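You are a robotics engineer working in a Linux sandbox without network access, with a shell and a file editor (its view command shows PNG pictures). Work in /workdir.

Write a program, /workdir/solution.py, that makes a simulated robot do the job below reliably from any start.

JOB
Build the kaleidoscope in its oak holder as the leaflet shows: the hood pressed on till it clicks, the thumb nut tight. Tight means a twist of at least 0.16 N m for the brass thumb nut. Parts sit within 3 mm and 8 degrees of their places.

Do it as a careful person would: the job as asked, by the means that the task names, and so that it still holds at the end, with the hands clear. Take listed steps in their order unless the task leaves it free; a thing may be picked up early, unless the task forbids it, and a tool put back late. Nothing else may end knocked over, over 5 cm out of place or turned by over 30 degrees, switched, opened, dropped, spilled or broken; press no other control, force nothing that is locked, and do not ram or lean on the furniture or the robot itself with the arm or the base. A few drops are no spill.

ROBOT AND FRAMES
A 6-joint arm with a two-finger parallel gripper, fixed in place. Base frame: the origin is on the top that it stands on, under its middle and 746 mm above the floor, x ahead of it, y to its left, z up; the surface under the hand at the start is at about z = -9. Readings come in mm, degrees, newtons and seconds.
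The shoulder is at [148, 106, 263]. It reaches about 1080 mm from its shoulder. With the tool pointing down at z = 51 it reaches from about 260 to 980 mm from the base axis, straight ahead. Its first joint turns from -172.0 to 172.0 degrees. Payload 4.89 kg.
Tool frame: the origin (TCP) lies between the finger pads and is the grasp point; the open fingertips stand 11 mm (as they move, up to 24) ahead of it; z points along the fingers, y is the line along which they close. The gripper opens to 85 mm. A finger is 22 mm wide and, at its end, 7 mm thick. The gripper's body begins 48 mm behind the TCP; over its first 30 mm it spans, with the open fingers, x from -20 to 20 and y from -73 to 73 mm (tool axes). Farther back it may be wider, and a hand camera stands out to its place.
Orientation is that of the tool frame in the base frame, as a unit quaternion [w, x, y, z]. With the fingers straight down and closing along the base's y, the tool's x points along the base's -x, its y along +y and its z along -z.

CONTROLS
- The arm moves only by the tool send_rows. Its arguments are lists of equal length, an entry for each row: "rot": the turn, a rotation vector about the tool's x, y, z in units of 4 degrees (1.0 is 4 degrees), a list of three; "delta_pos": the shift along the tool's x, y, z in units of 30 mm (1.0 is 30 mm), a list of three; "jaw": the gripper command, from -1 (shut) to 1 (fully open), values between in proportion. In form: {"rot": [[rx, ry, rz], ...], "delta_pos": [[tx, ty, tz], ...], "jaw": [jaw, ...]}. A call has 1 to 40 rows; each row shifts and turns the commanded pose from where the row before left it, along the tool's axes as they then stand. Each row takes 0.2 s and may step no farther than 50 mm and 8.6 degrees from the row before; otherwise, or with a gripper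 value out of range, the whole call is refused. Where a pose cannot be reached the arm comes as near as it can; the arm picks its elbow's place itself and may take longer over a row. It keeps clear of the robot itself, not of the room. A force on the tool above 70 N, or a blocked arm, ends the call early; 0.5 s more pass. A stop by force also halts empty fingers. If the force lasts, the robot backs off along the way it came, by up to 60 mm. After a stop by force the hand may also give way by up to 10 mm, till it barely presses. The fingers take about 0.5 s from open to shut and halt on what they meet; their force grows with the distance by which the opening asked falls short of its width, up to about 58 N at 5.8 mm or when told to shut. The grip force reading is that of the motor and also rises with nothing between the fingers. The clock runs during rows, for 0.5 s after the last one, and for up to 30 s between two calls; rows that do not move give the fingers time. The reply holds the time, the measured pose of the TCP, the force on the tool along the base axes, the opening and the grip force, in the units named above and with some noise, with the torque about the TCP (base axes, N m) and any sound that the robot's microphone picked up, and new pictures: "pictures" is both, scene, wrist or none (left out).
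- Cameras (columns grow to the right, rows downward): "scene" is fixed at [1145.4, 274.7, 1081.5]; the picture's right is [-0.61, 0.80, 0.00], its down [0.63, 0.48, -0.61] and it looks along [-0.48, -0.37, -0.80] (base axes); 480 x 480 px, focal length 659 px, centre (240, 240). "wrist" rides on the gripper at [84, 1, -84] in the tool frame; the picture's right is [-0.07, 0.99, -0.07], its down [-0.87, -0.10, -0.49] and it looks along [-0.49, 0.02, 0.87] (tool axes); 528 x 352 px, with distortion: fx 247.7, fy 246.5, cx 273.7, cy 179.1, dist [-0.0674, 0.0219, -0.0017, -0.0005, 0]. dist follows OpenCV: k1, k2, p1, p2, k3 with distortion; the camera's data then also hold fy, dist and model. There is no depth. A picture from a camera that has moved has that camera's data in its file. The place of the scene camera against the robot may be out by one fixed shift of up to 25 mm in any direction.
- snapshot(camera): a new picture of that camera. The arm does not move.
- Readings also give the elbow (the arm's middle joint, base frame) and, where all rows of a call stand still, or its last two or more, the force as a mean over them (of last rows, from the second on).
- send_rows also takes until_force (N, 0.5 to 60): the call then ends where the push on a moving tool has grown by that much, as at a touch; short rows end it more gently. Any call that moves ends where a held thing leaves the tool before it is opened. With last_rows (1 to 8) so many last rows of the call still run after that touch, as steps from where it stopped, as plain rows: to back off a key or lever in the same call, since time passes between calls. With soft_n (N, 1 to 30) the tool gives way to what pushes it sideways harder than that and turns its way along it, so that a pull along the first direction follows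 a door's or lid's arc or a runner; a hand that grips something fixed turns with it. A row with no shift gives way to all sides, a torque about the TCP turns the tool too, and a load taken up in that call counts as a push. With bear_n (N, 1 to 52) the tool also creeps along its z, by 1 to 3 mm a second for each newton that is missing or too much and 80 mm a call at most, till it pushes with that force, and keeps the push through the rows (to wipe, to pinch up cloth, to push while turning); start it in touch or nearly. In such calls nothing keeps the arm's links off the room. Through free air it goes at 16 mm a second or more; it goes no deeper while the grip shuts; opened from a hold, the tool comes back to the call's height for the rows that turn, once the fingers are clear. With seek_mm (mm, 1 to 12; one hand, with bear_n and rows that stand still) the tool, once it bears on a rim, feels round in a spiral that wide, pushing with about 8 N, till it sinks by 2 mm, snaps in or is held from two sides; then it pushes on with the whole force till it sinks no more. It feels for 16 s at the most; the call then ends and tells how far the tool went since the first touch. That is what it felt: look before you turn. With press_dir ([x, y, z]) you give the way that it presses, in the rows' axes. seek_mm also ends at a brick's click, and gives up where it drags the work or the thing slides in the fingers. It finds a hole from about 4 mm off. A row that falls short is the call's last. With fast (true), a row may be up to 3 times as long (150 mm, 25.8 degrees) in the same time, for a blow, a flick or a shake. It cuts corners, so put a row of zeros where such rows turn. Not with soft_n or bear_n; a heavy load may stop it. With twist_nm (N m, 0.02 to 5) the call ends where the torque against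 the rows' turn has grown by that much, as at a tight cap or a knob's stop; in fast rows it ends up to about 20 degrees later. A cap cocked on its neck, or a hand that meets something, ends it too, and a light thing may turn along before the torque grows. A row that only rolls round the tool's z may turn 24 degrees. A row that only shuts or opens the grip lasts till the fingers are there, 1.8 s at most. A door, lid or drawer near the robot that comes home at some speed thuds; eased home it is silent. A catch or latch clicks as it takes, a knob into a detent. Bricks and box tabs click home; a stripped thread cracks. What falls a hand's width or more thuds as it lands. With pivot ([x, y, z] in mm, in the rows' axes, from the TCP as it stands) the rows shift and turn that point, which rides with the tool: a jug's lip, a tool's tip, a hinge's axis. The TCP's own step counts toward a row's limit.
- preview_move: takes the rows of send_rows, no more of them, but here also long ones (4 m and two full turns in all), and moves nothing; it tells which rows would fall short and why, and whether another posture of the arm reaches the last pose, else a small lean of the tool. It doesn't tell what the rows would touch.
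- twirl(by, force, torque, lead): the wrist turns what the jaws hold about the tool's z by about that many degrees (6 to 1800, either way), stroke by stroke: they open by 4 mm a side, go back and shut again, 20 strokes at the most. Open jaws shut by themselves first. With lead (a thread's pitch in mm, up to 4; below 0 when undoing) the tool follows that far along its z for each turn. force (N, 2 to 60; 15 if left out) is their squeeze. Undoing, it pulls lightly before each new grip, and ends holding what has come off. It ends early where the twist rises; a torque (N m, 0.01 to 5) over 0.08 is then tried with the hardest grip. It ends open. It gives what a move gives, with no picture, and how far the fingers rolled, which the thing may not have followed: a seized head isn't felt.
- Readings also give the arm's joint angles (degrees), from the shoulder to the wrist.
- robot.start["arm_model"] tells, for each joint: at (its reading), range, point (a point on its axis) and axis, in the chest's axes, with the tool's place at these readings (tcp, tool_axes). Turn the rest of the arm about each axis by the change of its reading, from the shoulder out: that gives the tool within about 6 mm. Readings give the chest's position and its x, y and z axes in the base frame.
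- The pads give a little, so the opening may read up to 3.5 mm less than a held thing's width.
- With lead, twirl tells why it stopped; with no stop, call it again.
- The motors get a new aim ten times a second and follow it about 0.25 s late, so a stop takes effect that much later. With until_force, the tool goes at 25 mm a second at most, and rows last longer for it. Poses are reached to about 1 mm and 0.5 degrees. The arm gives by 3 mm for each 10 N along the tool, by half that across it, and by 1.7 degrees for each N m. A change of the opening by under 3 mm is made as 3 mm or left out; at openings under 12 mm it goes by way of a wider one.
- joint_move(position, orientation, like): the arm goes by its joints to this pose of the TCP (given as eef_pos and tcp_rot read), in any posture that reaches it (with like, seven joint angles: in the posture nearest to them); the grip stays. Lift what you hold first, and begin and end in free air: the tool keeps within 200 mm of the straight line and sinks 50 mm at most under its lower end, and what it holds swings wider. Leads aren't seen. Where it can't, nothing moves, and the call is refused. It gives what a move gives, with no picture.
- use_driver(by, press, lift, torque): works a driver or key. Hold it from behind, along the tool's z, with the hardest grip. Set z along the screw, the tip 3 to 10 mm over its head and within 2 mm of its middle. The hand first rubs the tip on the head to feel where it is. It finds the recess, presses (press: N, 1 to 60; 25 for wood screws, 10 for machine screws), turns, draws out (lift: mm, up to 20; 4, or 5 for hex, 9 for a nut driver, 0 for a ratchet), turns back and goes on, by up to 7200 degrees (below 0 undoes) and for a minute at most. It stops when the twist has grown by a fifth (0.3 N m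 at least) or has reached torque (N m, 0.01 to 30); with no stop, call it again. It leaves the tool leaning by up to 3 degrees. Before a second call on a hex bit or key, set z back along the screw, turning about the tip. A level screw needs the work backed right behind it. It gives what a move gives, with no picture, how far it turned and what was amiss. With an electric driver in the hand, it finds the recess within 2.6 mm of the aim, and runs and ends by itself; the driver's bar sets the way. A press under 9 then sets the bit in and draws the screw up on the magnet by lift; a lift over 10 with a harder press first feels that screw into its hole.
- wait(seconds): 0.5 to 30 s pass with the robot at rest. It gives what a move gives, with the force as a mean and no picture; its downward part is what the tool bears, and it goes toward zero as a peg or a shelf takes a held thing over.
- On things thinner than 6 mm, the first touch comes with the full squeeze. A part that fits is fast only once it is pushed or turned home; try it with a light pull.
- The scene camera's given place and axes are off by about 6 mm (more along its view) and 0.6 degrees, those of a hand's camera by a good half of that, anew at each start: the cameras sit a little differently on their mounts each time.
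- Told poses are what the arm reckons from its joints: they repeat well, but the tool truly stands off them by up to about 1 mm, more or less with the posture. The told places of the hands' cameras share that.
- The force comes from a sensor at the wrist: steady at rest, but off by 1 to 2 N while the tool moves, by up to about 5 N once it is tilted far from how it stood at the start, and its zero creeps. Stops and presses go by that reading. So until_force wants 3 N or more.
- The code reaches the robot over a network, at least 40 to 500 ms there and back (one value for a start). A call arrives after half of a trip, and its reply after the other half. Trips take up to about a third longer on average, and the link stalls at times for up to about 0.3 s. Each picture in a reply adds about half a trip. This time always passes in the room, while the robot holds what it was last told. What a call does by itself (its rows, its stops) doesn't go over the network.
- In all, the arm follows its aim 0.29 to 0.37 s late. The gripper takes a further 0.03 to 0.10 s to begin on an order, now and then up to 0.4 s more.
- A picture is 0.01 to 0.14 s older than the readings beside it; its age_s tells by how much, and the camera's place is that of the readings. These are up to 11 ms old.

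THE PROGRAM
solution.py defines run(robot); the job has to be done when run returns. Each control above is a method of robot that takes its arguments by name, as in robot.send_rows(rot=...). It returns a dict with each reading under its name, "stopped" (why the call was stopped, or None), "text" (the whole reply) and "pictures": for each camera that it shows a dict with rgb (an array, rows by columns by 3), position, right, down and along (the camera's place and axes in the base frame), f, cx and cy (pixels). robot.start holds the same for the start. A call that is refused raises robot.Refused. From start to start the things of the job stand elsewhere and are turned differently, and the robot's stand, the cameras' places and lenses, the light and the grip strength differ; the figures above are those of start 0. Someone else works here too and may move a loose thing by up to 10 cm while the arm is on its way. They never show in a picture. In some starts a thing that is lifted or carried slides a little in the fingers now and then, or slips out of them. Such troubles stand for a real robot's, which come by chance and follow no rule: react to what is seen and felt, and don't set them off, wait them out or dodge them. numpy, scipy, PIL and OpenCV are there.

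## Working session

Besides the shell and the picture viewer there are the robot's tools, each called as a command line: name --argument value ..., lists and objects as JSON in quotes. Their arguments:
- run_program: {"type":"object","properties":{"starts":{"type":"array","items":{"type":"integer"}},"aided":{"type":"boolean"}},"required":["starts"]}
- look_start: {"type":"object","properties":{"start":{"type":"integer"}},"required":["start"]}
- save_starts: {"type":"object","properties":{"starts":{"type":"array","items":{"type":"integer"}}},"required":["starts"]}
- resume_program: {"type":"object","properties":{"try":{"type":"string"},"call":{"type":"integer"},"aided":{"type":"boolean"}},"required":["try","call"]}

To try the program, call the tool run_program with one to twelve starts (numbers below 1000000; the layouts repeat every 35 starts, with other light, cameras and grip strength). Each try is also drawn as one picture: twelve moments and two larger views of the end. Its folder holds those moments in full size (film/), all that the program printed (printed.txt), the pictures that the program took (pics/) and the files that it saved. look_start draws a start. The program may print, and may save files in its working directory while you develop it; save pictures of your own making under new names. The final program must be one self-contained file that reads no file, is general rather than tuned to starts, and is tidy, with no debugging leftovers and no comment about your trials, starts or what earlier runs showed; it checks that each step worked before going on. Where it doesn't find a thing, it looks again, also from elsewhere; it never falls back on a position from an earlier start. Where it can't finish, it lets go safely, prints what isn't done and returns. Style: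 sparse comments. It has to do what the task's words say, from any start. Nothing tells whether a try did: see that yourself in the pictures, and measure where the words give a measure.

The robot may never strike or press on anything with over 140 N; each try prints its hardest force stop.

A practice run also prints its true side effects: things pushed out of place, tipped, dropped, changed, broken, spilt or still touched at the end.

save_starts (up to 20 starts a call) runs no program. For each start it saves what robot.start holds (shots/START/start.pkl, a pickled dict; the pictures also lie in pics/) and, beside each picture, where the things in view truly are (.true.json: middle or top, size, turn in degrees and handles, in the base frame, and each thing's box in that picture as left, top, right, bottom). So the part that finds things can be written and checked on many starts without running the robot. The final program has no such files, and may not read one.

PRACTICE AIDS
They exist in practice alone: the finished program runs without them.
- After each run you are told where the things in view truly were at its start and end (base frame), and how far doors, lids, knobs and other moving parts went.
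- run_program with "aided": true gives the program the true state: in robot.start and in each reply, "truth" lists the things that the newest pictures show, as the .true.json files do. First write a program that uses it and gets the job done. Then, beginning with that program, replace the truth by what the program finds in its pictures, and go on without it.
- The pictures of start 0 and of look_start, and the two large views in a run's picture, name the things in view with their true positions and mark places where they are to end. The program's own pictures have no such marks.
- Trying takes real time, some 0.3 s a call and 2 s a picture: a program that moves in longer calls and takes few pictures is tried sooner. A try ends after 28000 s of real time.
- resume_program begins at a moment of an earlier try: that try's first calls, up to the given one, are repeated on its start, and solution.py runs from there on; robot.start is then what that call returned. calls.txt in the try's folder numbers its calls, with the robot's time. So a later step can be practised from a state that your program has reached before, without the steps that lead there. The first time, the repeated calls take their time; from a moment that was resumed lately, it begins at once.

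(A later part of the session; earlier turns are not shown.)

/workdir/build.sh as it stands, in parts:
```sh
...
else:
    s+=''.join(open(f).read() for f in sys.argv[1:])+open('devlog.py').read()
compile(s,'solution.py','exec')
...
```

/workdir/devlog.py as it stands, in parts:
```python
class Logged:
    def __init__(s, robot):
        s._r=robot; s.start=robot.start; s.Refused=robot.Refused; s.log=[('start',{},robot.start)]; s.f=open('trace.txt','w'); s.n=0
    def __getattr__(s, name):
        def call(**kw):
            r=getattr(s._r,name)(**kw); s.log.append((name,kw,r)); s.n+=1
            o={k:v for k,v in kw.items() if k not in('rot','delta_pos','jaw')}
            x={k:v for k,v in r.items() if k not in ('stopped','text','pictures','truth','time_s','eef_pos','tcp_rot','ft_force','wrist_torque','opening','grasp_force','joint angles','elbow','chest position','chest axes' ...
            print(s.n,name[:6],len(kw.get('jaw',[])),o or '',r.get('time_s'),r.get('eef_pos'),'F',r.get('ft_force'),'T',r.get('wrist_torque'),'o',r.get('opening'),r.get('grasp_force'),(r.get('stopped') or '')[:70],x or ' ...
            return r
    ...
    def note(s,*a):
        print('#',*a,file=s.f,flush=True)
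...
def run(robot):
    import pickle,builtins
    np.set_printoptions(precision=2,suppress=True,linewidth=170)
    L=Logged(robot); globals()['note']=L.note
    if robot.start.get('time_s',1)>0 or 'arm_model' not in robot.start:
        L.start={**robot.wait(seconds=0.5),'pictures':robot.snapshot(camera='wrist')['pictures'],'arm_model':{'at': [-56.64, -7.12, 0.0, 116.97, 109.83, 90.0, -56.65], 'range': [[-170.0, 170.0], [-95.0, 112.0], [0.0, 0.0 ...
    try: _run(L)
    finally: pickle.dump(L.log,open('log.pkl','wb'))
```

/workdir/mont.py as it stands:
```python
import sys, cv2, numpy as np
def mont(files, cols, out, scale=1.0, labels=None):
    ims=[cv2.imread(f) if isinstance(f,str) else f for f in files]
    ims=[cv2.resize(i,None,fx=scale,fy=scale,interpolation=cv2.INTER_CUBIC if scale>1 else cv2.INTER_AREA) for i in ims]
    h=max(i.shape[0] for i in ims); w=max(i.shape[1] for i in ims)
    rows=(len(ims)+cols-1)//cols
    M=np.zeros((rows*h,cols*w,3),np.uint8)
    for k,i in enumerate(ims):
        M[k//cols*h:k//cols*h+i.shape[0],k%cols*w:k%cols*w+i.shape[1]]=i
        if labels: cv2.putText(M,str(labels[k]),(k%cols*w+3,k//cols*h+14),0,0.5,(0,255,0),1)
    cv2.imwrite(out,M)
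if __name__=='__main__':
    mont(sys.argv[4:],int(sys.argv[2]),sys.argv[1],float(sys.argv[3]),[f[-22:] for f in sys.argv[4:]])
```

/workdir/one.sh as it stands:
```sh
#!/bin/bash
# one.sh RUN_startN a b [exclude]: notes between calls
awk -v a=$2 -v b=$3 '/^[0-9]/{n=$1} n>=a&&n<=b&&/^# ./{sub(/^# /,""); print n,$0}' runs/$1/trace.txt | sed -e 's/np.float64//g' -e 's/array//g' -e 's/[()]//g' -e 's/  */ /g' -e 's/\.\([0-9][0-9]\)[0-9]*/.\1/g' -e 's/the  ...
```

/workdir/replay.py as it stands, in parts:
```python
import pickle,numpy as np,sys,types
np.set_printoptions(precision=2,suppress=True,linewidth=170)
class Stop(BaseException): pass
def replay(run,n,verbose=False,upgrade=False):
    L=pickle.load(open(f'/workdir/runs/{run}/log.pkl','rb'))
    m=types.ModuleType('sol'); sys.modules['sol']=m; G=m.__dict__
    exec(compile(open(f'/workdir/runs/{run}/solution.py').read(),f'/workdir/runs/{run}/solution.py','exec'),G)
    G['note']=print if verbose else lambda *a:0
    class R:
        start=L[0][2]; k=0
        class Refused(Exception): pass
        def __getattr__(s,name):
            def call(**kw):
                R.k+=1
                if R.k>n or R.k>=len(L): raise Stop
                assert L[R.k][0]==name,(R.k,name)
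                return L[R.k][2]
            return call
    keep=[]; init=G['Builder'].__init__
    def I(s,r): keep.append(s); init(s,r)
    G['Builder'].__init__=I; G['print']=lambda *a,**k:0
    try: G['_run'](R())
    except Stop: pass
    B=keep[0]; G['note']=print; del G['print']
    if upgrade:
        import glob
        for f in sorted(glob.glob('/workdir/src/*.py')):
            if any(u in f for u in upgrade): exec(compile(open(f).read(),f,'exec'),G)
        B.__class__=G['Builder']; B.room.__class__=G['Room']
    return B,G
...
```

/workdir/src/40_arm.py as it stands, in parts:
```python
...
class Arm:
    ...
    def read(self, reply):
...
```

```bash
cd /workdir && cat src/00_head.py src/25_kit.py src/80_build.py
```

```text
"""Builds the kaleidoscope: prism, hood, sleeve, wheel, spacer, wheel, thumb nut."""
import itertools
from contextlib import suppress
from dataclasses import dataclass, replace
from functools import cached_property

import cv2
import numpy as np
from scipy import ndimage
from scipy.optimize import least_squares
from scipy.sparse import coo_matrix
from scipy.sparse.csgraph import connected_components
from scipy.spatial import cKDTree
from scipy.spatial.transform import Rotation

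UP = np.array([0.0, 0.0, 1.0])
PIXEL = 0.5


def unit(v):
    return v / (np.linalg.norm(v, axis=-1, keepdims=True) + 1e-15)


def level(degrees):
    a = np.radians(degrees)
    return np.stack([np.cos(a), np.sin(a), np.zeros_like(a)], -1)


def bearing(v):
    return np.degrees(np.arctan2(v[1], v[0]))


def wrap(angle, period=360.0):
    return (angle + period / 2) % period - period / 2


def turn(degrees):
    return cv2.Rodrigues(np.radians(np.asarray(degrees, float)))[0]


def ramp(x, zero, one):
    return np.clip((x - zero) / (one - zero), 0, 1)


def apart(a, b):
    return np.linalg.norm(a[..., :2] - b[..., :2], axis=-1)
# ---------------------------------------------------------------- the kit's proportions
# Each model has its origin in the middle of its top face. Width and height are measured on the barrel.

RIM_HEIGHT, AXLE_X, AXLE_TOP, AXLE_FOOT = 144.2, 30.4, 71.0, -16.0
BARREL = [Block(triangle(15.6), -90, -22, side=BLUE),
          Block(triangle(15.6), -22, 0, top=BLUE),
          Block(triangle(13.1), 0, 0, top=ANY),
          Block(triangle(18.6, 2.5), -19, -12),
          Block(rectangle(17, 38, 7.5), -20, AXLE_FOOT, top=BRASS),
          Block(circle(2.72, AXLE_X), AXLE_FOOT, AXLE_TOP - 1.5, top=ANY, side=ANY)]
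AXLE_END = [Block(circle(2.72), -11, -1.5, top=ANY, side=ANY)]
HOLDER = [Block(rectangle(-56, 41, 48), -RIM_HEIGHT, -134), Block(rectangle(-12, 12, 70), -RIM_HEIGHT, -135),
          Block(triangle(24, 8), -134, -90)]


def bore(height):
    return [Block(circle(3.03), 0, 0, top=DARK), Block(circle(3.03), -height, -height, bottom=DARK)]


def plain(outline, height, cue, hollow=False):
    return Block(outline, -height, 0, cue, cue, cue, creases=True, hollow=hollow)


def wheel(cue):
    return [Block(circle(9.87), -12.7, 0, BRASS, creases=True), Block(circle(47.1, step=5.0), -12.7, -12.7, cue),
            Block(circle(50), -16.5, -12.8)]


@dataclass(eq=False)
class Part:
    name: str
    blocks: list  # the first is the one to grip
    tint: str
    patch: np.ndarray  # points that show the tint when it stands
    flank: np.ndarray = None  # and when it lies on its side
    bite: float = 0.0  # how far down from the top the pads reach
    seat: float = 0.0  # height of its top over the barrel's rim when it is in place
    short: float = 3.0  # how far short of that it may be when it is first put on
    steady: float = 0.0  # the lean from which it still drops onto its foot
    reversible: bool = False
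    angular: bool = False

    @property
    def height(self):
        return -min(b.z0 for b in self.blocks)

    @property
    def is_wheel(self):
        return self.flank is None

    @property
    def tilts(self):
        return [0] if self.is_wheel else [0, 90] if self.reversible else [0, 90, 180]

    def marks(self, body):
        return body.world(self.flank if body.lying and not self.is_wheel else self.patch)


PRISM = Part("mirror prism",
             [Block(triangle(11.55), -140.1, 0), Block(triangle(9.22), 0, 0, top=DARK),
              Block(triangle(11.78), -36.9, -21.7, DARK, DARK, DARK, solid=False),
              Block(triangle(11.78), -120.7, -105.8, DARK, DARK, DARK, solid=False)],
             "black", flat(0, circle(6)), flat(-29.3, triangle(9, 6)),
             bite=13.0, seat=10.2, short=6.0, reversible=True, angular=True)
HOOD = Part("hood",
            [plain(triangle(19.08, 4.9), 21.6, BRASS, hollow=True), Block(triangle(16.9, 3), -21.6, -21.6, bottom=ANY),
             Block(triangle(10.9, 2), 0, 0, top=PALE), Block(triangle(10.9, 2), -3, -3, bottom=PALE)],
            "brass", flat(0, triangle(15, 4), triangle(15, 18)), flat(-11, triangle(15, 4)),
            bite=14.0, seat=13.8, short=6.3, steady=36, angular=True)
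SLEEVE = Part("sleeve", [plain(circle(7.65), 31.7, SHADED_BRASS), *bore(31.7)],
              "brass", flat(0, circle(5.4)), np.vstack([flat(z, circle(4)) for z in (-4, -28)]),
              bite=9.0, seat=16.0, short=11.0, steady=10, reversible=True)
BLUE_WHEEL = Part("blue wheel", wheel(BLUE), "cool", flat(-12.7, circle(20), circle(40)), bite=10.5, seat=32.5)
SPACER = Part("spacer", [plain(circle(8.74), 9.1, DARK), *bore(9.1)],
              "black", flat(0, circle(6)), flat(-4.5, circle(6)), bite=7.2, seat=41.7, steady=36, reversible=True)
RED_WHEEL = Part("red wheel", wheel(BRASS), "warm", flat(-12.7, circle(20), circle(40)), bite=10.5, seat=58.2)
NUT = Part("thumb nut", [plain(circle(13.45), 10.1, BRASS), *bore(14.5),
                         Block(circle(6.8), -14.5, -10.1, side=ANY, bottom=ANY, creases=True)],
           "brass", flat(0, circle(6), circle(11)), flat(-5, circle(10)), bite=9.5, seat=73.4, short=9.8, steady=10)
ORDER = PRISM, HOOD, SLEEVE, BLUE_WHEEL, SPACER, RED_WHEEL, NUT
# ---------------------------------------------------------------- building

TIGHT = 0.22
SEATED = 2.6


class Builder(Handler):
    def tipped(self, body, by):
        """The body as it stands when the barrel leans so that the axle's tip shifts by this much."""
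        foot = self.barrel.world([0, 0, -RIM_HEIGHT])
        lean = turn(np.degrees(np.cross(UP, by)) / (self.tip[2] - foot[2]))
        return replace(body, place=foot + lean @ (body.place - foot), axes=lean @ body.axes)

    def sight(self, body, views, slack=2.0):
        """Fits something on the barrel, which has play in its holder and leans under the wheels' weight."""
        return best(fit(self.tipped(body, out * self.barrel.axes[:, 0]), views, [3, 3, slack, 0, 0, 0, 0, 0],
                        others=[self.barrel] * (body.blocks is not AXLE_END)).doubted(0.004 * abs(out)) for out in (0, -6.5, -3, 3, 6.5))

    def lean_to(self, on_axle):
        z = self.barrel.local(on_axle)[2]
        miss = on_axle - self.barrel.world([AXLE_X, 0, z])
        self.barrel = self.tipped(self.barrel, miss * (AXLE_TOP + RIM_HEIGHT) / (z + RIM_HEIGHT))

    @property
    def axle_end(self):
        return replace(self.barrel, blocks=AXLE_END, place=self.tip)

    def follow_lean(self, views):
        seen = (self.sight(self.seated(self.built[-1]), views) if SLEEVE in self.built
                else self.sight(self.axle_end, views, 0.1))
        note("", (before := self.tip) is None or "")
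        if seen.match > 0.3:
            self.lean_to(seen.place)
        end = fit(self.axle_end, views, [1, 1, 0, 0, 0, 0, 0, 0], (2.5, 2))
        note("lean", (self.tip - before)[:2], round(seen.match * 100), (end.place - self.tip)[:2], round(end.match, 2))
        if end.match > 0.45:
            self.lean_to((self.tip + end.place) / 2)

    def look_down(self, heading, height):
        """Pictures from right over the axle, past whatever is in the hand."""
        views = []
        for side in (35, -35):
            pose = Pose(self.tip, heading).at_height(height)
            self.travel(pose.shifted(pose.axes @ [-58, side, 0]))
            views.append(self.arm.look())
        return views

    def putting(self, top, heading):
        """The pose that holds the part upright with its top at this place."""
        pose = Pose(top, heading, upright_pitch(self.arm.load))
        return self.linkage.unwound(pose.shifted(-pose.axes @ self.arm.load.place))

    def feed(self, part):
        """Lowers the part onto its seat, feeling for the way in if it meets an edge."""
        arm, tall = self.arm, self.barrel.scale[2]
        heading = self.barrel_heading(face_side(arm.load)) if part.angular else self.axle_heading
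        arm.heard = ""
        for n in range(15):
            if n % 3 == 0:
                if not part.angular:
                    self.follow_lean(self.look_down(heading, self.cruise + 22))
                mouth = self.barrel.world([0, 0, PRISM.seat * (part is HOOD)]) if part.angular else self.tip
                seat, entry = self.seated(part).place, mouth + part.height * tall * UP
                self.travel(self.putting(entry + 11 * UP, heading))
                self.follow_slide(part)
            aside = (0.9 if part.angular else 0.4) * np.sqrt(n) * level(137.5 * n)
            pose = self.putting(entry + 3 * UP + aside, heading)
            if abs(pose.pitch) > 8 or abs(arm.load.place[0]) > 7:
                raise Trouble(f"the {part.name} has slid too far")
            arm.settle(pose)
            for _ in range(3):
                arm.sink(arm.held.place[2] - seat[2] + 2)
                note("sunk", part.name, round((arm.held.place[2] - seat[2]) / tall, 1), (arm.held.place - seat)[:2])
                self.check_hold(part)
                if seat[2] + part.short * tall < arm.held.place[2] < entry[2] - 8:
                    arm.bear(6, seek_mm=2)
                    note("seek", round((arm.held.place[2] - seat[2]) / tall, 1), (arm.held.place - seat)[:2])
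                if arm.held.place[2] < seat[2] + part.short * tall:
                    return
                if arm.held.place[2] > entry[2] - 8:
                    break
            note("PECK")
            arm.go(arm.pose.at_height(pose.place[2] + 5))
        raise Trouble(f"the {part.name} does not go on")

    def press_hood(self):
        """Presses with the fingertips on the brass on both sides of the window; tells whether it clicked."""
        arm, hood = self.arm, self.seated(HOOD)
        face = min((1, -1), key=lambda f: abs(self.barrel_heading(f) - arm.pose.heading))
        pose = Pose(hood.place + (tip_depth(32) + 4) * UP, self.barrel_heading(face))
        x, y, _ = pose.axes.T
        pose = pose.shifted(-4.7 * hood.scale[0] * face * y - 2 * np.sign(x @ hood.axes[:, 0]) * x)
        arm.grip(32 * hood.scale[0])
        self.travel(pose.at_height(self.cruise))
        for again in range(3):
            arm.settle(pose)
            arm.sink(8)
            for force in (12, 26, 40, 52):
                arm.bear(force)
                if self.clicked:
                    break
            if again and not self.clicked:
                arm.sink(4, force=10)
            note("pressed", arm.heard, force, arm.place[2] - tip_depth(32) - hood.place[2])
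            arm.rise(28)
            if self.clicked:
                break
        return self.clicked

    @property
    def clicked(self):
        return "snap" in self.arm.heard or "click" in self.arm.heard

    def tighten(self, nut):
        """Gives the nut some turns; tells whether it came tight."""
        arm = self.arm
        pose, width = centred(nut, Pose(nut.place, self.axle_heading))
        pose = pose.shifted((tip_depth(width - 2) - NUT.bite * nut.scale[2]) * UP)
        if arm.load is None:
            arm.grip(width + 16)
            self.travel(pose.shifted(HOVER * UP))
            arm.settle(pose)
        elif np.linalg.norm(pose.place - arm.place) > 1.5 or abs(arm.pose.pitch) > 2:
            note("RECENTRE", pose.place - arm.place)
            self.release()
            arm.settle(pose)
        arm.load = None
        self.last_seen[NUT] = nut.place
        arm.twirl(by=900, force=20, torque=TIGHT, lead=1.0)
        note("twirl", arm.stopped, (arm.place - pose.place).round(1), self.robot.log[-1][2].get("fingers rolled"))
        tight = "torque" in arm.stopped
        arm.grip(width + 16)
        return tight

    def on_barrel(self, part):
        """The part as it is seen on or over its seat, if it is there."""
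        self.arm.grip(85)
        seated, self.overview = self.seated(part), []
        highest = 20 if part.angular else self.tip[2] - seated.foot
        for heading in (self.axle_heading, self.easiest(self.axle_heading + np.array([80, -80]))):
            self.travel(Pose(self.tip, heading).at_height(self.cruise))
            self.overview += [self.arm.look(), *self.look_down(heading, self.cruise)]
            fits = [self.sight(seated.shifted(rise * seated.axes[:, 2]), self.overview) for rise in np.arange(0, highest, 6)]
            body = best(b.doubted(b.place[2] < seated.place[2] - 1.5 * SEATED) for b in fits)
            note("in place", part.name, body.place - seated.place, round(body.match, 2))
            if body.match > 0.55:
                break
        if body.match < 0.45:
            return None
        if not part.angular:
            self.lean_to(body.place)
        return body

    def move_aside(self, part):
        """Takes the part away from where the wheels will hang over it."""
        self.failed = []
        for _ in range(4):
            if part not in self.loose or apart(self.loose[part].middle, self.tip) > 50 * self.barrel.scale[0] + 50:
                return
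            with suppress(Trouble):
                self.pick(part, self.find(part))
            self.let_go(part)
            self.find(part)

    def add(self, part):
        """Puts the part on and fastens it; after any mishap it goes on from what it sees."""
        body, proofs = None, {HOOD: 1, NUT: 2}.get(part, 0)
        self.failed = []
        for _ in range(20):
            note("=====", part.name)
            gap = np.inf if body is None else body.place[2] - self.seated(part).place[2]
            if proofs <= 0 and gap < SEATED:
                self.built.append(part)
                self.map_barrel()
                return
            try:
                if part is HOOD and gap < 2 * SEATED:
                    proofs -= self.press_hood()
                elif part is NUT and gap < NUT.short:
                    proofs -= self.tighten(body)
                elif self.pick(part, body or self.find(part)):
                    self.feed(part)
                    if part is NUT:
                        self.tighten(self.arm.held)
                    else:
                        self.last_seen[part] = self.arm.place
                        self.release()
                        self.arm.go(self.arm.pose.at_height(self.cruise))
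            except Missing:
                raise
            except Trouble as trouble:
                print(f"With the {part.name}: {trouble}.")
                note("TROUBLE", trouble, self.arm.place)
            self.let_go(part)
            body = self.on_barrel(part) if apart(self.arm.place, self.tip) < 90 else None
        raise Trouble(f"the {part.name} could not be fitted")


def run(robot):
    builder = Builder(robot)
    try:
        builder.survey()
        for step, part in enumerate(ORDER):
            if part is BLUE_WHEEL:
                for later in ORDER[step + 1:]:
                    builder.move_aside(later)
            builder.add(part)
        print("The kaleidoscope is built.")
    except Trouble as trouble:
        print(f"Stopped: {trouble}. Not done:", ", ".join(p.name for p in ORDER if p not in builder.built))
    with suppress(Trouble):
        builder.arm.go(builder.arm.pose.at_height(LOOKOUT), gently=True)
```

```bash
cd /workdir && python3 - <<'P'
s=open('devlog.py').read()
s=s.replace("s.f=open('trace.txt','w'); s.n=0","s.f=open('trace.txt','w'); s.n=0; s.out=open('log.pkl','wb')")
s=s.replace("s.log.append((name,kw,r)); s.n+=1","__import__('pickle').dump(s.log.pop(),s.out); s.log.append((name,kw,r)); s.n+=1")
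s=s.replace("finally: pickle.dump(L.log,open('log.pkl','wb'))","finally: pickle.dump(L.log[-1],L.out); L.out.close(); import resource,time; L.note('RSS',resource.getrusage(resource.RUSAGE_SELF).ru_maxrss//1024,'cpu',round(time.process_time()))")
open('devlog.py','w').write(s)
open('loadlog.py','w').write('''import pickle
def loadlog(run):
    f=open(f'/workdir/runs/{run}/log.pkl','rb'); L=[]
    while True:
        try: L.append(pickle.load(f))
        except (EOFError,pickle.UnpicklingError): break
    return L[0] if isinstance(L[0],list) else L
''')
for f in ('dev.py','replay.py'):
    s=open(f).read()
    s="from loadlog import loadlog\n"+s.replace("pickle.load(open(f'/workdir/runs/{run}/log.pkl','rb'))","loadlog(run)")
    open(f,'w').write(s)
P
./one.sh 046_start251 100 360 'doubt|route|weight' | cut -c1-170
```

```text
111 spot hood [855.17, 214.89, 11.9 ], 0.89, [0., 0., 1.]
111 pose 0.27 [851., 208., 31.], -42, -18, 1.06e-14, 0.68
118 close 2 [-1.03 0.05 -0.08] [0. 0. 1.] 0.41 0.85
118 pose 0.52 [850., 208., 31.], -42, -18, 1.06e-14, 0.68
125 last [ 0. -0.06 0. ] 0.83 [ 0.3 -0.01 0.6 ]
127 in hand [0.41 0.11 0.1 ] -0.45 0.83
132 in hand [-0.26 0.08 0.36] 0.13 0.88
132 pose 1.89 [625., 253., 31.], 20, -18, None, -0.89
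134 TROUBLE in let_go stopped in row 8: the held thing left the tool [625.3 253.7 159.8]
136 ===== hood
149 spot hood [631.12, 161.5 , 19.23], 0.77, [-0.88, -0.48, 0. ]
161 spot hood [630.81, 161.43, 18.75], 0.86, [-0.88, -0.48, 0. ]
161 pose 0.62 [631., 161., 21.], 28, 0, -53.99, 0.19
168 close 2 [-0.23 -0.12 1.38] [0.88 0.47 0. ] 0.71 0.71
168 pose -0.46 [631., 161., 38.], -62, 0, 0.0, 1.28
175 close 2 [-0.48 0.17 0.36] [-0.88 -0.47 0. ] 0.95 0.95
175 pose 0.68 [630., 161., 23.], 28, 0, -53.99, 0.19
182 close 2 [ 0.16 -0.44 0.14] [0.88 0.47 0. ] 0.73 0.73
182 pose -0.44 [630., 161., 39.], -62, 0, 0.0, 1.28
182 TROUBLE it is not clear how the hood lies [630. 161. 94.2]
183 ===== hood
196 spot hood [630.96, 161.34, 18.57], 0.86, [-0.88, -0.47, 0. ]
196 pose 0.61 [631., 161., 21.], 28, 0, -53.99, 0.19
203 close 2 [-0.53 0.06 1.55] [0.88 0.47 0. ] 0.71 0.71
203 pose -0.41 [628., 166., 37.], -62, 18, 0.0, 1.35
210 close 2 [-0.68 0.18 0.57] [-0.88 -0.47 0. ] 0.96 0.96
210 pose 0.71 [630., 162., 23.], 28, 0, -53.99, 0.19
217 close 2 [ 0.72 -0.59 -0.13] [ 0.88 0.47 -0. ] 0.71 0.71
217 pose -0.41 [628., 166., 38.], -62, 18, 0.0, 1.35
217 TROUBLE it is not clear how the hood lies [629.9 161.6 94.6]
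218 ===== hood
231 spot hood [630.8 , 161.35, 19.14], 0.86, [-0.88, -0.47, 0. ]
231 pose 0.62 [631., 161., 22.], 28, 0, -53.99, 0.19
238 close 2 [-0.45 -0.22 1.15] [0.88 0.47 0. ] 0.72 0.72
238 pose -0.41 [628., 166., 38.], -62, 18, 0.0, 1.35
245 close 2 [-0.53 0.48 0.47] [-0.88 -0.47 0. ] 0.97 0.97
245 pose 0.7 [630., 162., 23.], 28, 0, -53.99, 0.19
252 close 2 [ 0.73 -0.42 -0.61] [0.88 0.47 0. ] 0.7 0.7
252 pose -0.41 [628., 166., 38.], -62, 18, 0.0, 1.35
252 TROUBLE it is not clear how the hood lies [629.5 161.7 94. ]
253 ===== hood
266 spot hood [630.76, 161.36, 18.77], 0.87, [0.88, 0.48, 0. ]
266 pose -0.41 [628., 166., 36.], -61, 18, 0.0, 1.35
276 spot spacer [623.88, 127.28, 5.64], 0.76, [0., 0., 1.]
276 pose -0.41 [628., 166., 36.], -61, 18, 0.0, 1.35
283 close 2 [-0.87 0.29 1.81] [0.88 0.47 0. ] 0.87 0.88
283 pose -0.16 [627., 167., 38.], -62, 18, 0.0, 1.35
290 last [-0.04 -0.68 0. ] 0.9 [ 0.16 -0.14 -0.53]
292 in hand [-0.68 0.07 0.74] 0.6 0.95
297 in hand [ 0.07 -0.34 0.38] 0.39 0.98
297 pose 1.82 [615., 278., 37.], 20, 18, None, -0.83
300 in hand [-0.22 -0.01 0. ] -0.23 0.99
305 set down 0.69
308 ===== hood
321 spot hood [621.71, 279.61, 18.14], 0.83, [-0.33, 0.94, 0. ]
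321 pose 0.72 [622., 280., 21.], -71, 0, -53.99, 0.19
328 close 2 [-0.58 -1.03 0.47] [-0.33 0.95 0. ] 0.57 0.76
328 pose 0.97 [621., 279., 21.], -71, 0, -53.99, 0.19
344 pose 1.76 [620., 279., 20.], 120, -54, None, -0.86
351 set down -0.46
354 ===== hood
```

```bash
cd /workdir && cat src/70_job.py
```

```text
# ---------------------------------------------------------------- picking up and setting down

HOVER = 32.0
HEAVIEST_PART = 2.7


class Handler(Bench):
    def __init__(self, robot):
        super().__init__(robot)
        self.first_sight = self.rest_pitch = self.tare = None
        self.failed = []

    def easiest(self, options):
        middle = self.linkage.swing(self.tip)
        return middle + min(wrap(np.array(options) - middle), key=abs)

    @property
    def axle_heading(self):
        return self.easiest(self.barrel.yaw + np.array([0, 180]))

    def barrel_heading(self, face):
        return self.easiest(self.barrel.yaw - 90 * face + np.array([120, -120]))

    def best_hold(self, holds):
        """The hold with the most room round it and on the way to it, less its cost."""
        rated = []
        for hold in holds:
            pose, hand = self.linkage.unwound(hold.pose), hand_balls(min(hold.width + hold.spare, 85))
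            room = self.room.clearance([pose.shifted(z * UP) for z in (0, 10, 20, HOVER)], hand)
            tried = sum(abs(wrap(pose.heading - f.heading)) < 40 and apart(pose.place, f.place) < 20 for f in self.failed)
            at_hand = abs(pose.heading - self.arm.pose.heading) + abs(pose.pitch - self.arm.pose.pitch) < 6
            cost = (hold.cost + 0.5 * tried + 0.001 * abs(pose.heading - self.linkage.swing(pose.place))
                    - 0.25 * (at_hand and np.linalg.norm(pose.place - self.arm.place) < 90))
            if room > 0:
                rated.append((room, cost, hand, replace(hold, pose=pose)))
        score, choice = -np.inf, None
        for room, cost, hand, hold in sorted(rated, key=lambda r: r[1] - r[0])[:25]:
            if room - cost > score + 0.1:
                room = min(room, self.room.way_up(hold.pose.shifted(HOVER * UP), hand, self.cruise + 30)[0])
                if room > 0 and room - cost > score:
                    score, choice = room - cost, hold
        note("pose", round(score, 2), choice and (choice.pose.place.round(), round(choice.pose.heading), round(choice.pose.pitch), choice.swing, round(choice.cost, 2)))
        if choice is None:
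            raise Trouble("there is no room for the hand")
        return choice

    def choose_hold(self, part, body):
        if body.axes[2, 2] > 0.7 or part.is_wheel:
            holds = standing_holds(part, body)
        elif part is PRISM:
            holds = edge_holds(part, body)
        elif part is HOOD and body.foot > self.room.table + 4:
            holds = carrying_holds(part, body)
        else:
            holds = [*righting_holds(part, body), *carrying_holds(part, body)]
        hold = self.best_hold(way for wide in holds for way in (wide, replace(wide, spare=9, cost=wide.cost + 0.4)))
        if part.angular and hold.swing is None:
            # Off centre, so that the knuckles will pass the axle.
            away = level(self.barrel_heading(face_side(body.seen_from(hold.pose)))) @ self.barrel.axes[:, 0]
            hold.pose = hold.pose.shifted(2.5 * np.sign(away) * hold.pose.axes[:, 0])
        return hold

    def first_hold(self, part, body):
        """A good hold if the map allows one, else the best after another look round."""
        with suppress(Trouble):
            hold = self.choose_hold(part, body)
            if hold.cost < 1.0:
                return hold
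        self.map_afresh(part, body)
        try:
            return self.choose_hold(part, body)
        except Trouble:
            if body.match < 0.7:
                self.decoys.append((part, body))
            raise

    def examine(self, part, body, hold):
        """Hovers over the hold, and tells how the part truly lies."""
        arm = self.arm
        arm.grip(hold.width + 20)
        hover = hold.pose.at_height(max(hold.pose.place[2], body.corners[:, 2].max() + 6) + HOVER)
        self.failed.append(hold.pose)
        self.travel(hover)
        self.failed.pop()
        views = [arm.look()]
        for ahead in (60, 40, -50):
            beside = hover.shifted(ahead * level(hover.heading) + 10 * UP)
            if self.room.clearance(along([hover, beside], 15), self.hand()) > 0.9:
                arm.go(beside, gently=True)
                views.append(arm.look())
                arm.go(hover, gently=True)
                break
        rival = best(b for b in self.candidates(part, views, body.middle, 40, part.tilts)
                     if -0.9 - (not part.reversible) < b.axes[:, 2] @ body.axes[:, 2] < 0.9)
        rivals = [self.refine(b, views, self.overview) for b in (rival, 180 in part.tilts and body.flipped) if b]
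        seen = best([self.refine(body, views, self.overview), *rivals])
        note("close", len(views), seen.middle - body.middle, seen.axes[:, 2], round(max([0] + [b.match for b in rivals]), 2), round(seen.match, 2))
        if seen.match < 0.45:
            self.decoys.append((part, body))
            raise Trouble(f"the {part.name} is not there")
        return seen

    def pick(self, part, body):
        """Lifts the part; tells whether it is held so that it can be fitted."""
        arm = self.arm
        self.forget(part)
        hold = self.first_hold(part, body)
        for _ in range(3):
            body = self.examine(part, body, hold)
            hold = self.choose_hold(part, body)
            if apart(hold.pose.place, arm.place) < 10 and np.linalg.norm(arm.row(arm, hold.pose)[:3]) < 8:
                break
        else:
            raise Trouble(f"it is not clear how the {part.name} lies")
        self.failed.append(hold.pose)
        arm.grip(hold.width + hold.spare)
        self.tare = arm.weigh()
        if hold.skims:
            self.skim(hold)
        else:
            arm.settle(hold.pose)
            last = fit(body, [arm.look()], [3, 3, 0, 0, 0, 0, 0, 0])
            note("last", last.place - body.place, round(last.match, 2), arm.place - hold.pose.place)
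            if last.match < 0.35 or apart(last.place, body.place) > 3:
                raise Trouble(f"the {part.name} is no longer there")
        arm.load = body.seen_from(hold.pose.at_height(arm.place[2]))
        self.rest_pitch = None if hold.swing is None else hold.pose.pitch + hold.swing
        arm.grip(hold.width - 4.3)
        while hold.swing == 0 and not arm.holding and arm.jaws > 5:
            arm.grip(arm.jaws - 4)
        self.check_hold(part)
        self.first_sight = None if hold.skims else (arm.load, self.sight_in_hand(arm.load))
        if hold.skims:
            arm.rise(25)
        self.lift()
        self.check_hold(part)
        self.failed.pop()
        return hold.swing is None

    def skim(self, hold):
        """Sets the fingertips firmly on the table, close beside a part that is widest at its bottom."""
        arm = self.arm
        arm.settle(hold.pose.shifted(8 * UP))
        arm.grip(hold.width + 5)
        touched = arm.sink(16, force=3)
        arm.grip(hold.width + 1)
        if touched and arm.place[2] < hold.pose.place[2] + 1:
            arm.bear(15)

    def lift(self):
        """Goes straight up, and off the barrel if the part is on it."""
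        arm, start, rise = self.arm, self.arm.pose, HOVER
        if apart(arm.held.middle, self.tip) < 45 and arm.held.place[2] > self.barrel.place[2] - 20:
            rise = max(HOVER, self.tip[2] + 10 - arm.held.foot)
            arm.go(start.shifted(8 * UP), gently=True)
            note("weight", arm.weigh() - self.tare)
            if arm.weigh() - self.tare > HEAVIEST_PART:
                arm.sink(8)
                self.release()
                raise Trouble("the barrel comes along")
        arm.go(start.shifted(rise * UP), gently=True)
        note("weight lifted", arm.weigh() - self.tare)

    def check_hold(self, part):
        if not self.arm.holding:
            raise Trouble(f"the {part.name} is not in the hand")

    def sight_in_hand(self, guess):
        arm = self.arm
        view = arm.look()
        freedoms = np.zeros((4, 8))
        freedoms[:3, :3], freedoms[3, 3:6] = arm.axes.T * [[2], [0.4], [2]], 2 * arm.axes[:, 1]
        seen = fit(guess.carried_by(arm), [view], freedoms).seen_from(arm)
        if seen.match < 0.75 or np.linalg.norm(seen.place - guess.place) > 1.5:
            for x, z, tilt in itertools.product((-8, -4, 0, 4, 8), (0, 4, 8), (-9, 0, 9)):
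                moved = guess.changed(np.array([x, 0, z, 0, tilt, 0, 0, 0]))
                other = fit(moved.carried_by(arm), [view], freedoms).seen_from(arm)
                seen = best([seen, other.doubted(0.03 + 0.005 * abs(tilt))])
            seen = fit(seen.carried_by(arm), [view], freedoms, (3, 2)).seen_from(arm)
        note("in hand", seen.place - guess.place, Rotation.from_matrix(seen.axes @ guess.axes.T).as_rotvec(degrees=True)[1].round(2), round(seen.match, 2))
        return seen

    def follow_slide(self, part):
        """Corrects the held part's pose by what has changed since it was gripped."""
        self.check_hold(part)
        if self.first_sight is None:
            return
        gripped, first = self.first_sight
        now = self.sight_in_hand(first)
        slid = gripped.seen_from(first).carried_by(now)
        foot = [0, 0, -part.height]
        if min(first.match, now.match) > 0.55 and np.linalg.norm(slid.world(foot) - self.arm.load.world(foot)) > 1.0:
            note("SLID", slid.place - self.arm.load.place)
            self.arm.load = slid

    def release(self):
        self.arm.load = None
        self.arm.grip(self.arm.opening + 16)

    def free_spots(self):
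        """Open places between things that are known to be on the table, the best first."""
        known = 0.88 * self.on_table + 0.12 * self.on_table.mean(0)
        spots = np.vstack([np.linspace(a, b, 12) for a, b in itertools.combinations(known, 2)])
        spots = thinned(spots, 20.0) + self.room.table * UP
        room = np.minimum(self.room.tree.query(spots + 15 * UP)[0], 110)
        awkward = np.maximum(np.abs(apart(spots, self.linkage.shoulder) - 600) - 200, 0)
        cramped = [max(150 - apart(spot, self.tip), 0) + 80 * (1 - self.room.clearance(
            [Pose(spot + 25 * UP, self.linkage.swing(spot))], hand_balls(40))) for spot in spots]
        costs = (awkward + cramped - room + 4 * np.maximum(60 - room, 0) + 0.03 * apart(spots, self.arm.place)) / 100
        for _ in range(6):
            k = np.argmin(costs)
            yield spots[k], costs[k]
            costs[apart(spots, spots[k]) < 50] += 9

    def set_down(self, part):
        arm = self.arm
        self.follow_slide(part)
        pitch = upright_pitch(arm.load) if self.rest_pitch is None else self.rest_pitch
        holds = []
        for (spot, cost), heading in itertools.product(self.free_spots(), range(0, 360, 20)):
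            body = arm.load.carried_by(Pose(spot, heading, pitch))
            holds.append(Hold(Pose(2 * spot - [*body.middle[:2], body.foot], heading, pitch), arm.opening, cost, spare=16))
        pose = self.best_hold(holds).pose
        self.failed.append(pose)
        self.travel(pose.shifted(HOVER * UP))
        self.follow_slide(part)
        if self.rest_pitch is None or not part.steady:
            pose = replace(pose, pitch=pitch + wrap(upright_pitch(arm.load) - pitch, 90))
        arm.settle(pose.shifted((self.room.table + 4 - arm.load.carried_by(pose).foot) * UP))
        touched = arm.sink(28, force=3)
        note("set down", arm.held.foot - self.room.table)
        if not touched or arm.held.foot > self.room.table + 5.5:
            raise Trouble("this is not the bare table")
        self.last_seen[part] = arm.held.middle
        self.release()
        self.failed.pop()
        arm.go(arm.pose.shifted(HOVER * unit(0.3 * UP - arm.axes[:, 2])), gently=True)

    def let_go(self, part):
        """Gets the hand empty and up in the clear."""
        arm = self.arm
        for patience in range(5, -2, -1):
            try:
                if arm.load is not None and arm.holding and patience > 0:
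                    if arm.place[2] < self.cruise:
                        self.lift()
                    self.set_down(part)
                elif arm.load is not None:
                    self.last_seen[part] = arm.place
                    arm.down = -UP @ arm.axes
                    arm.sink(arm.holding * (arm.held.foot - self.room.table + 5), force=3)
                    self.release()
                arm.go(*self.room.way_up(arm.pose, self.hand(), self.cruise)[1], gently=True)
                return
            except Trouble as trouble:
                print(f"While letting go of the {part.name}: {trouble}.")
                note("TROUBLE in let_go", trouble, arm.place)
```

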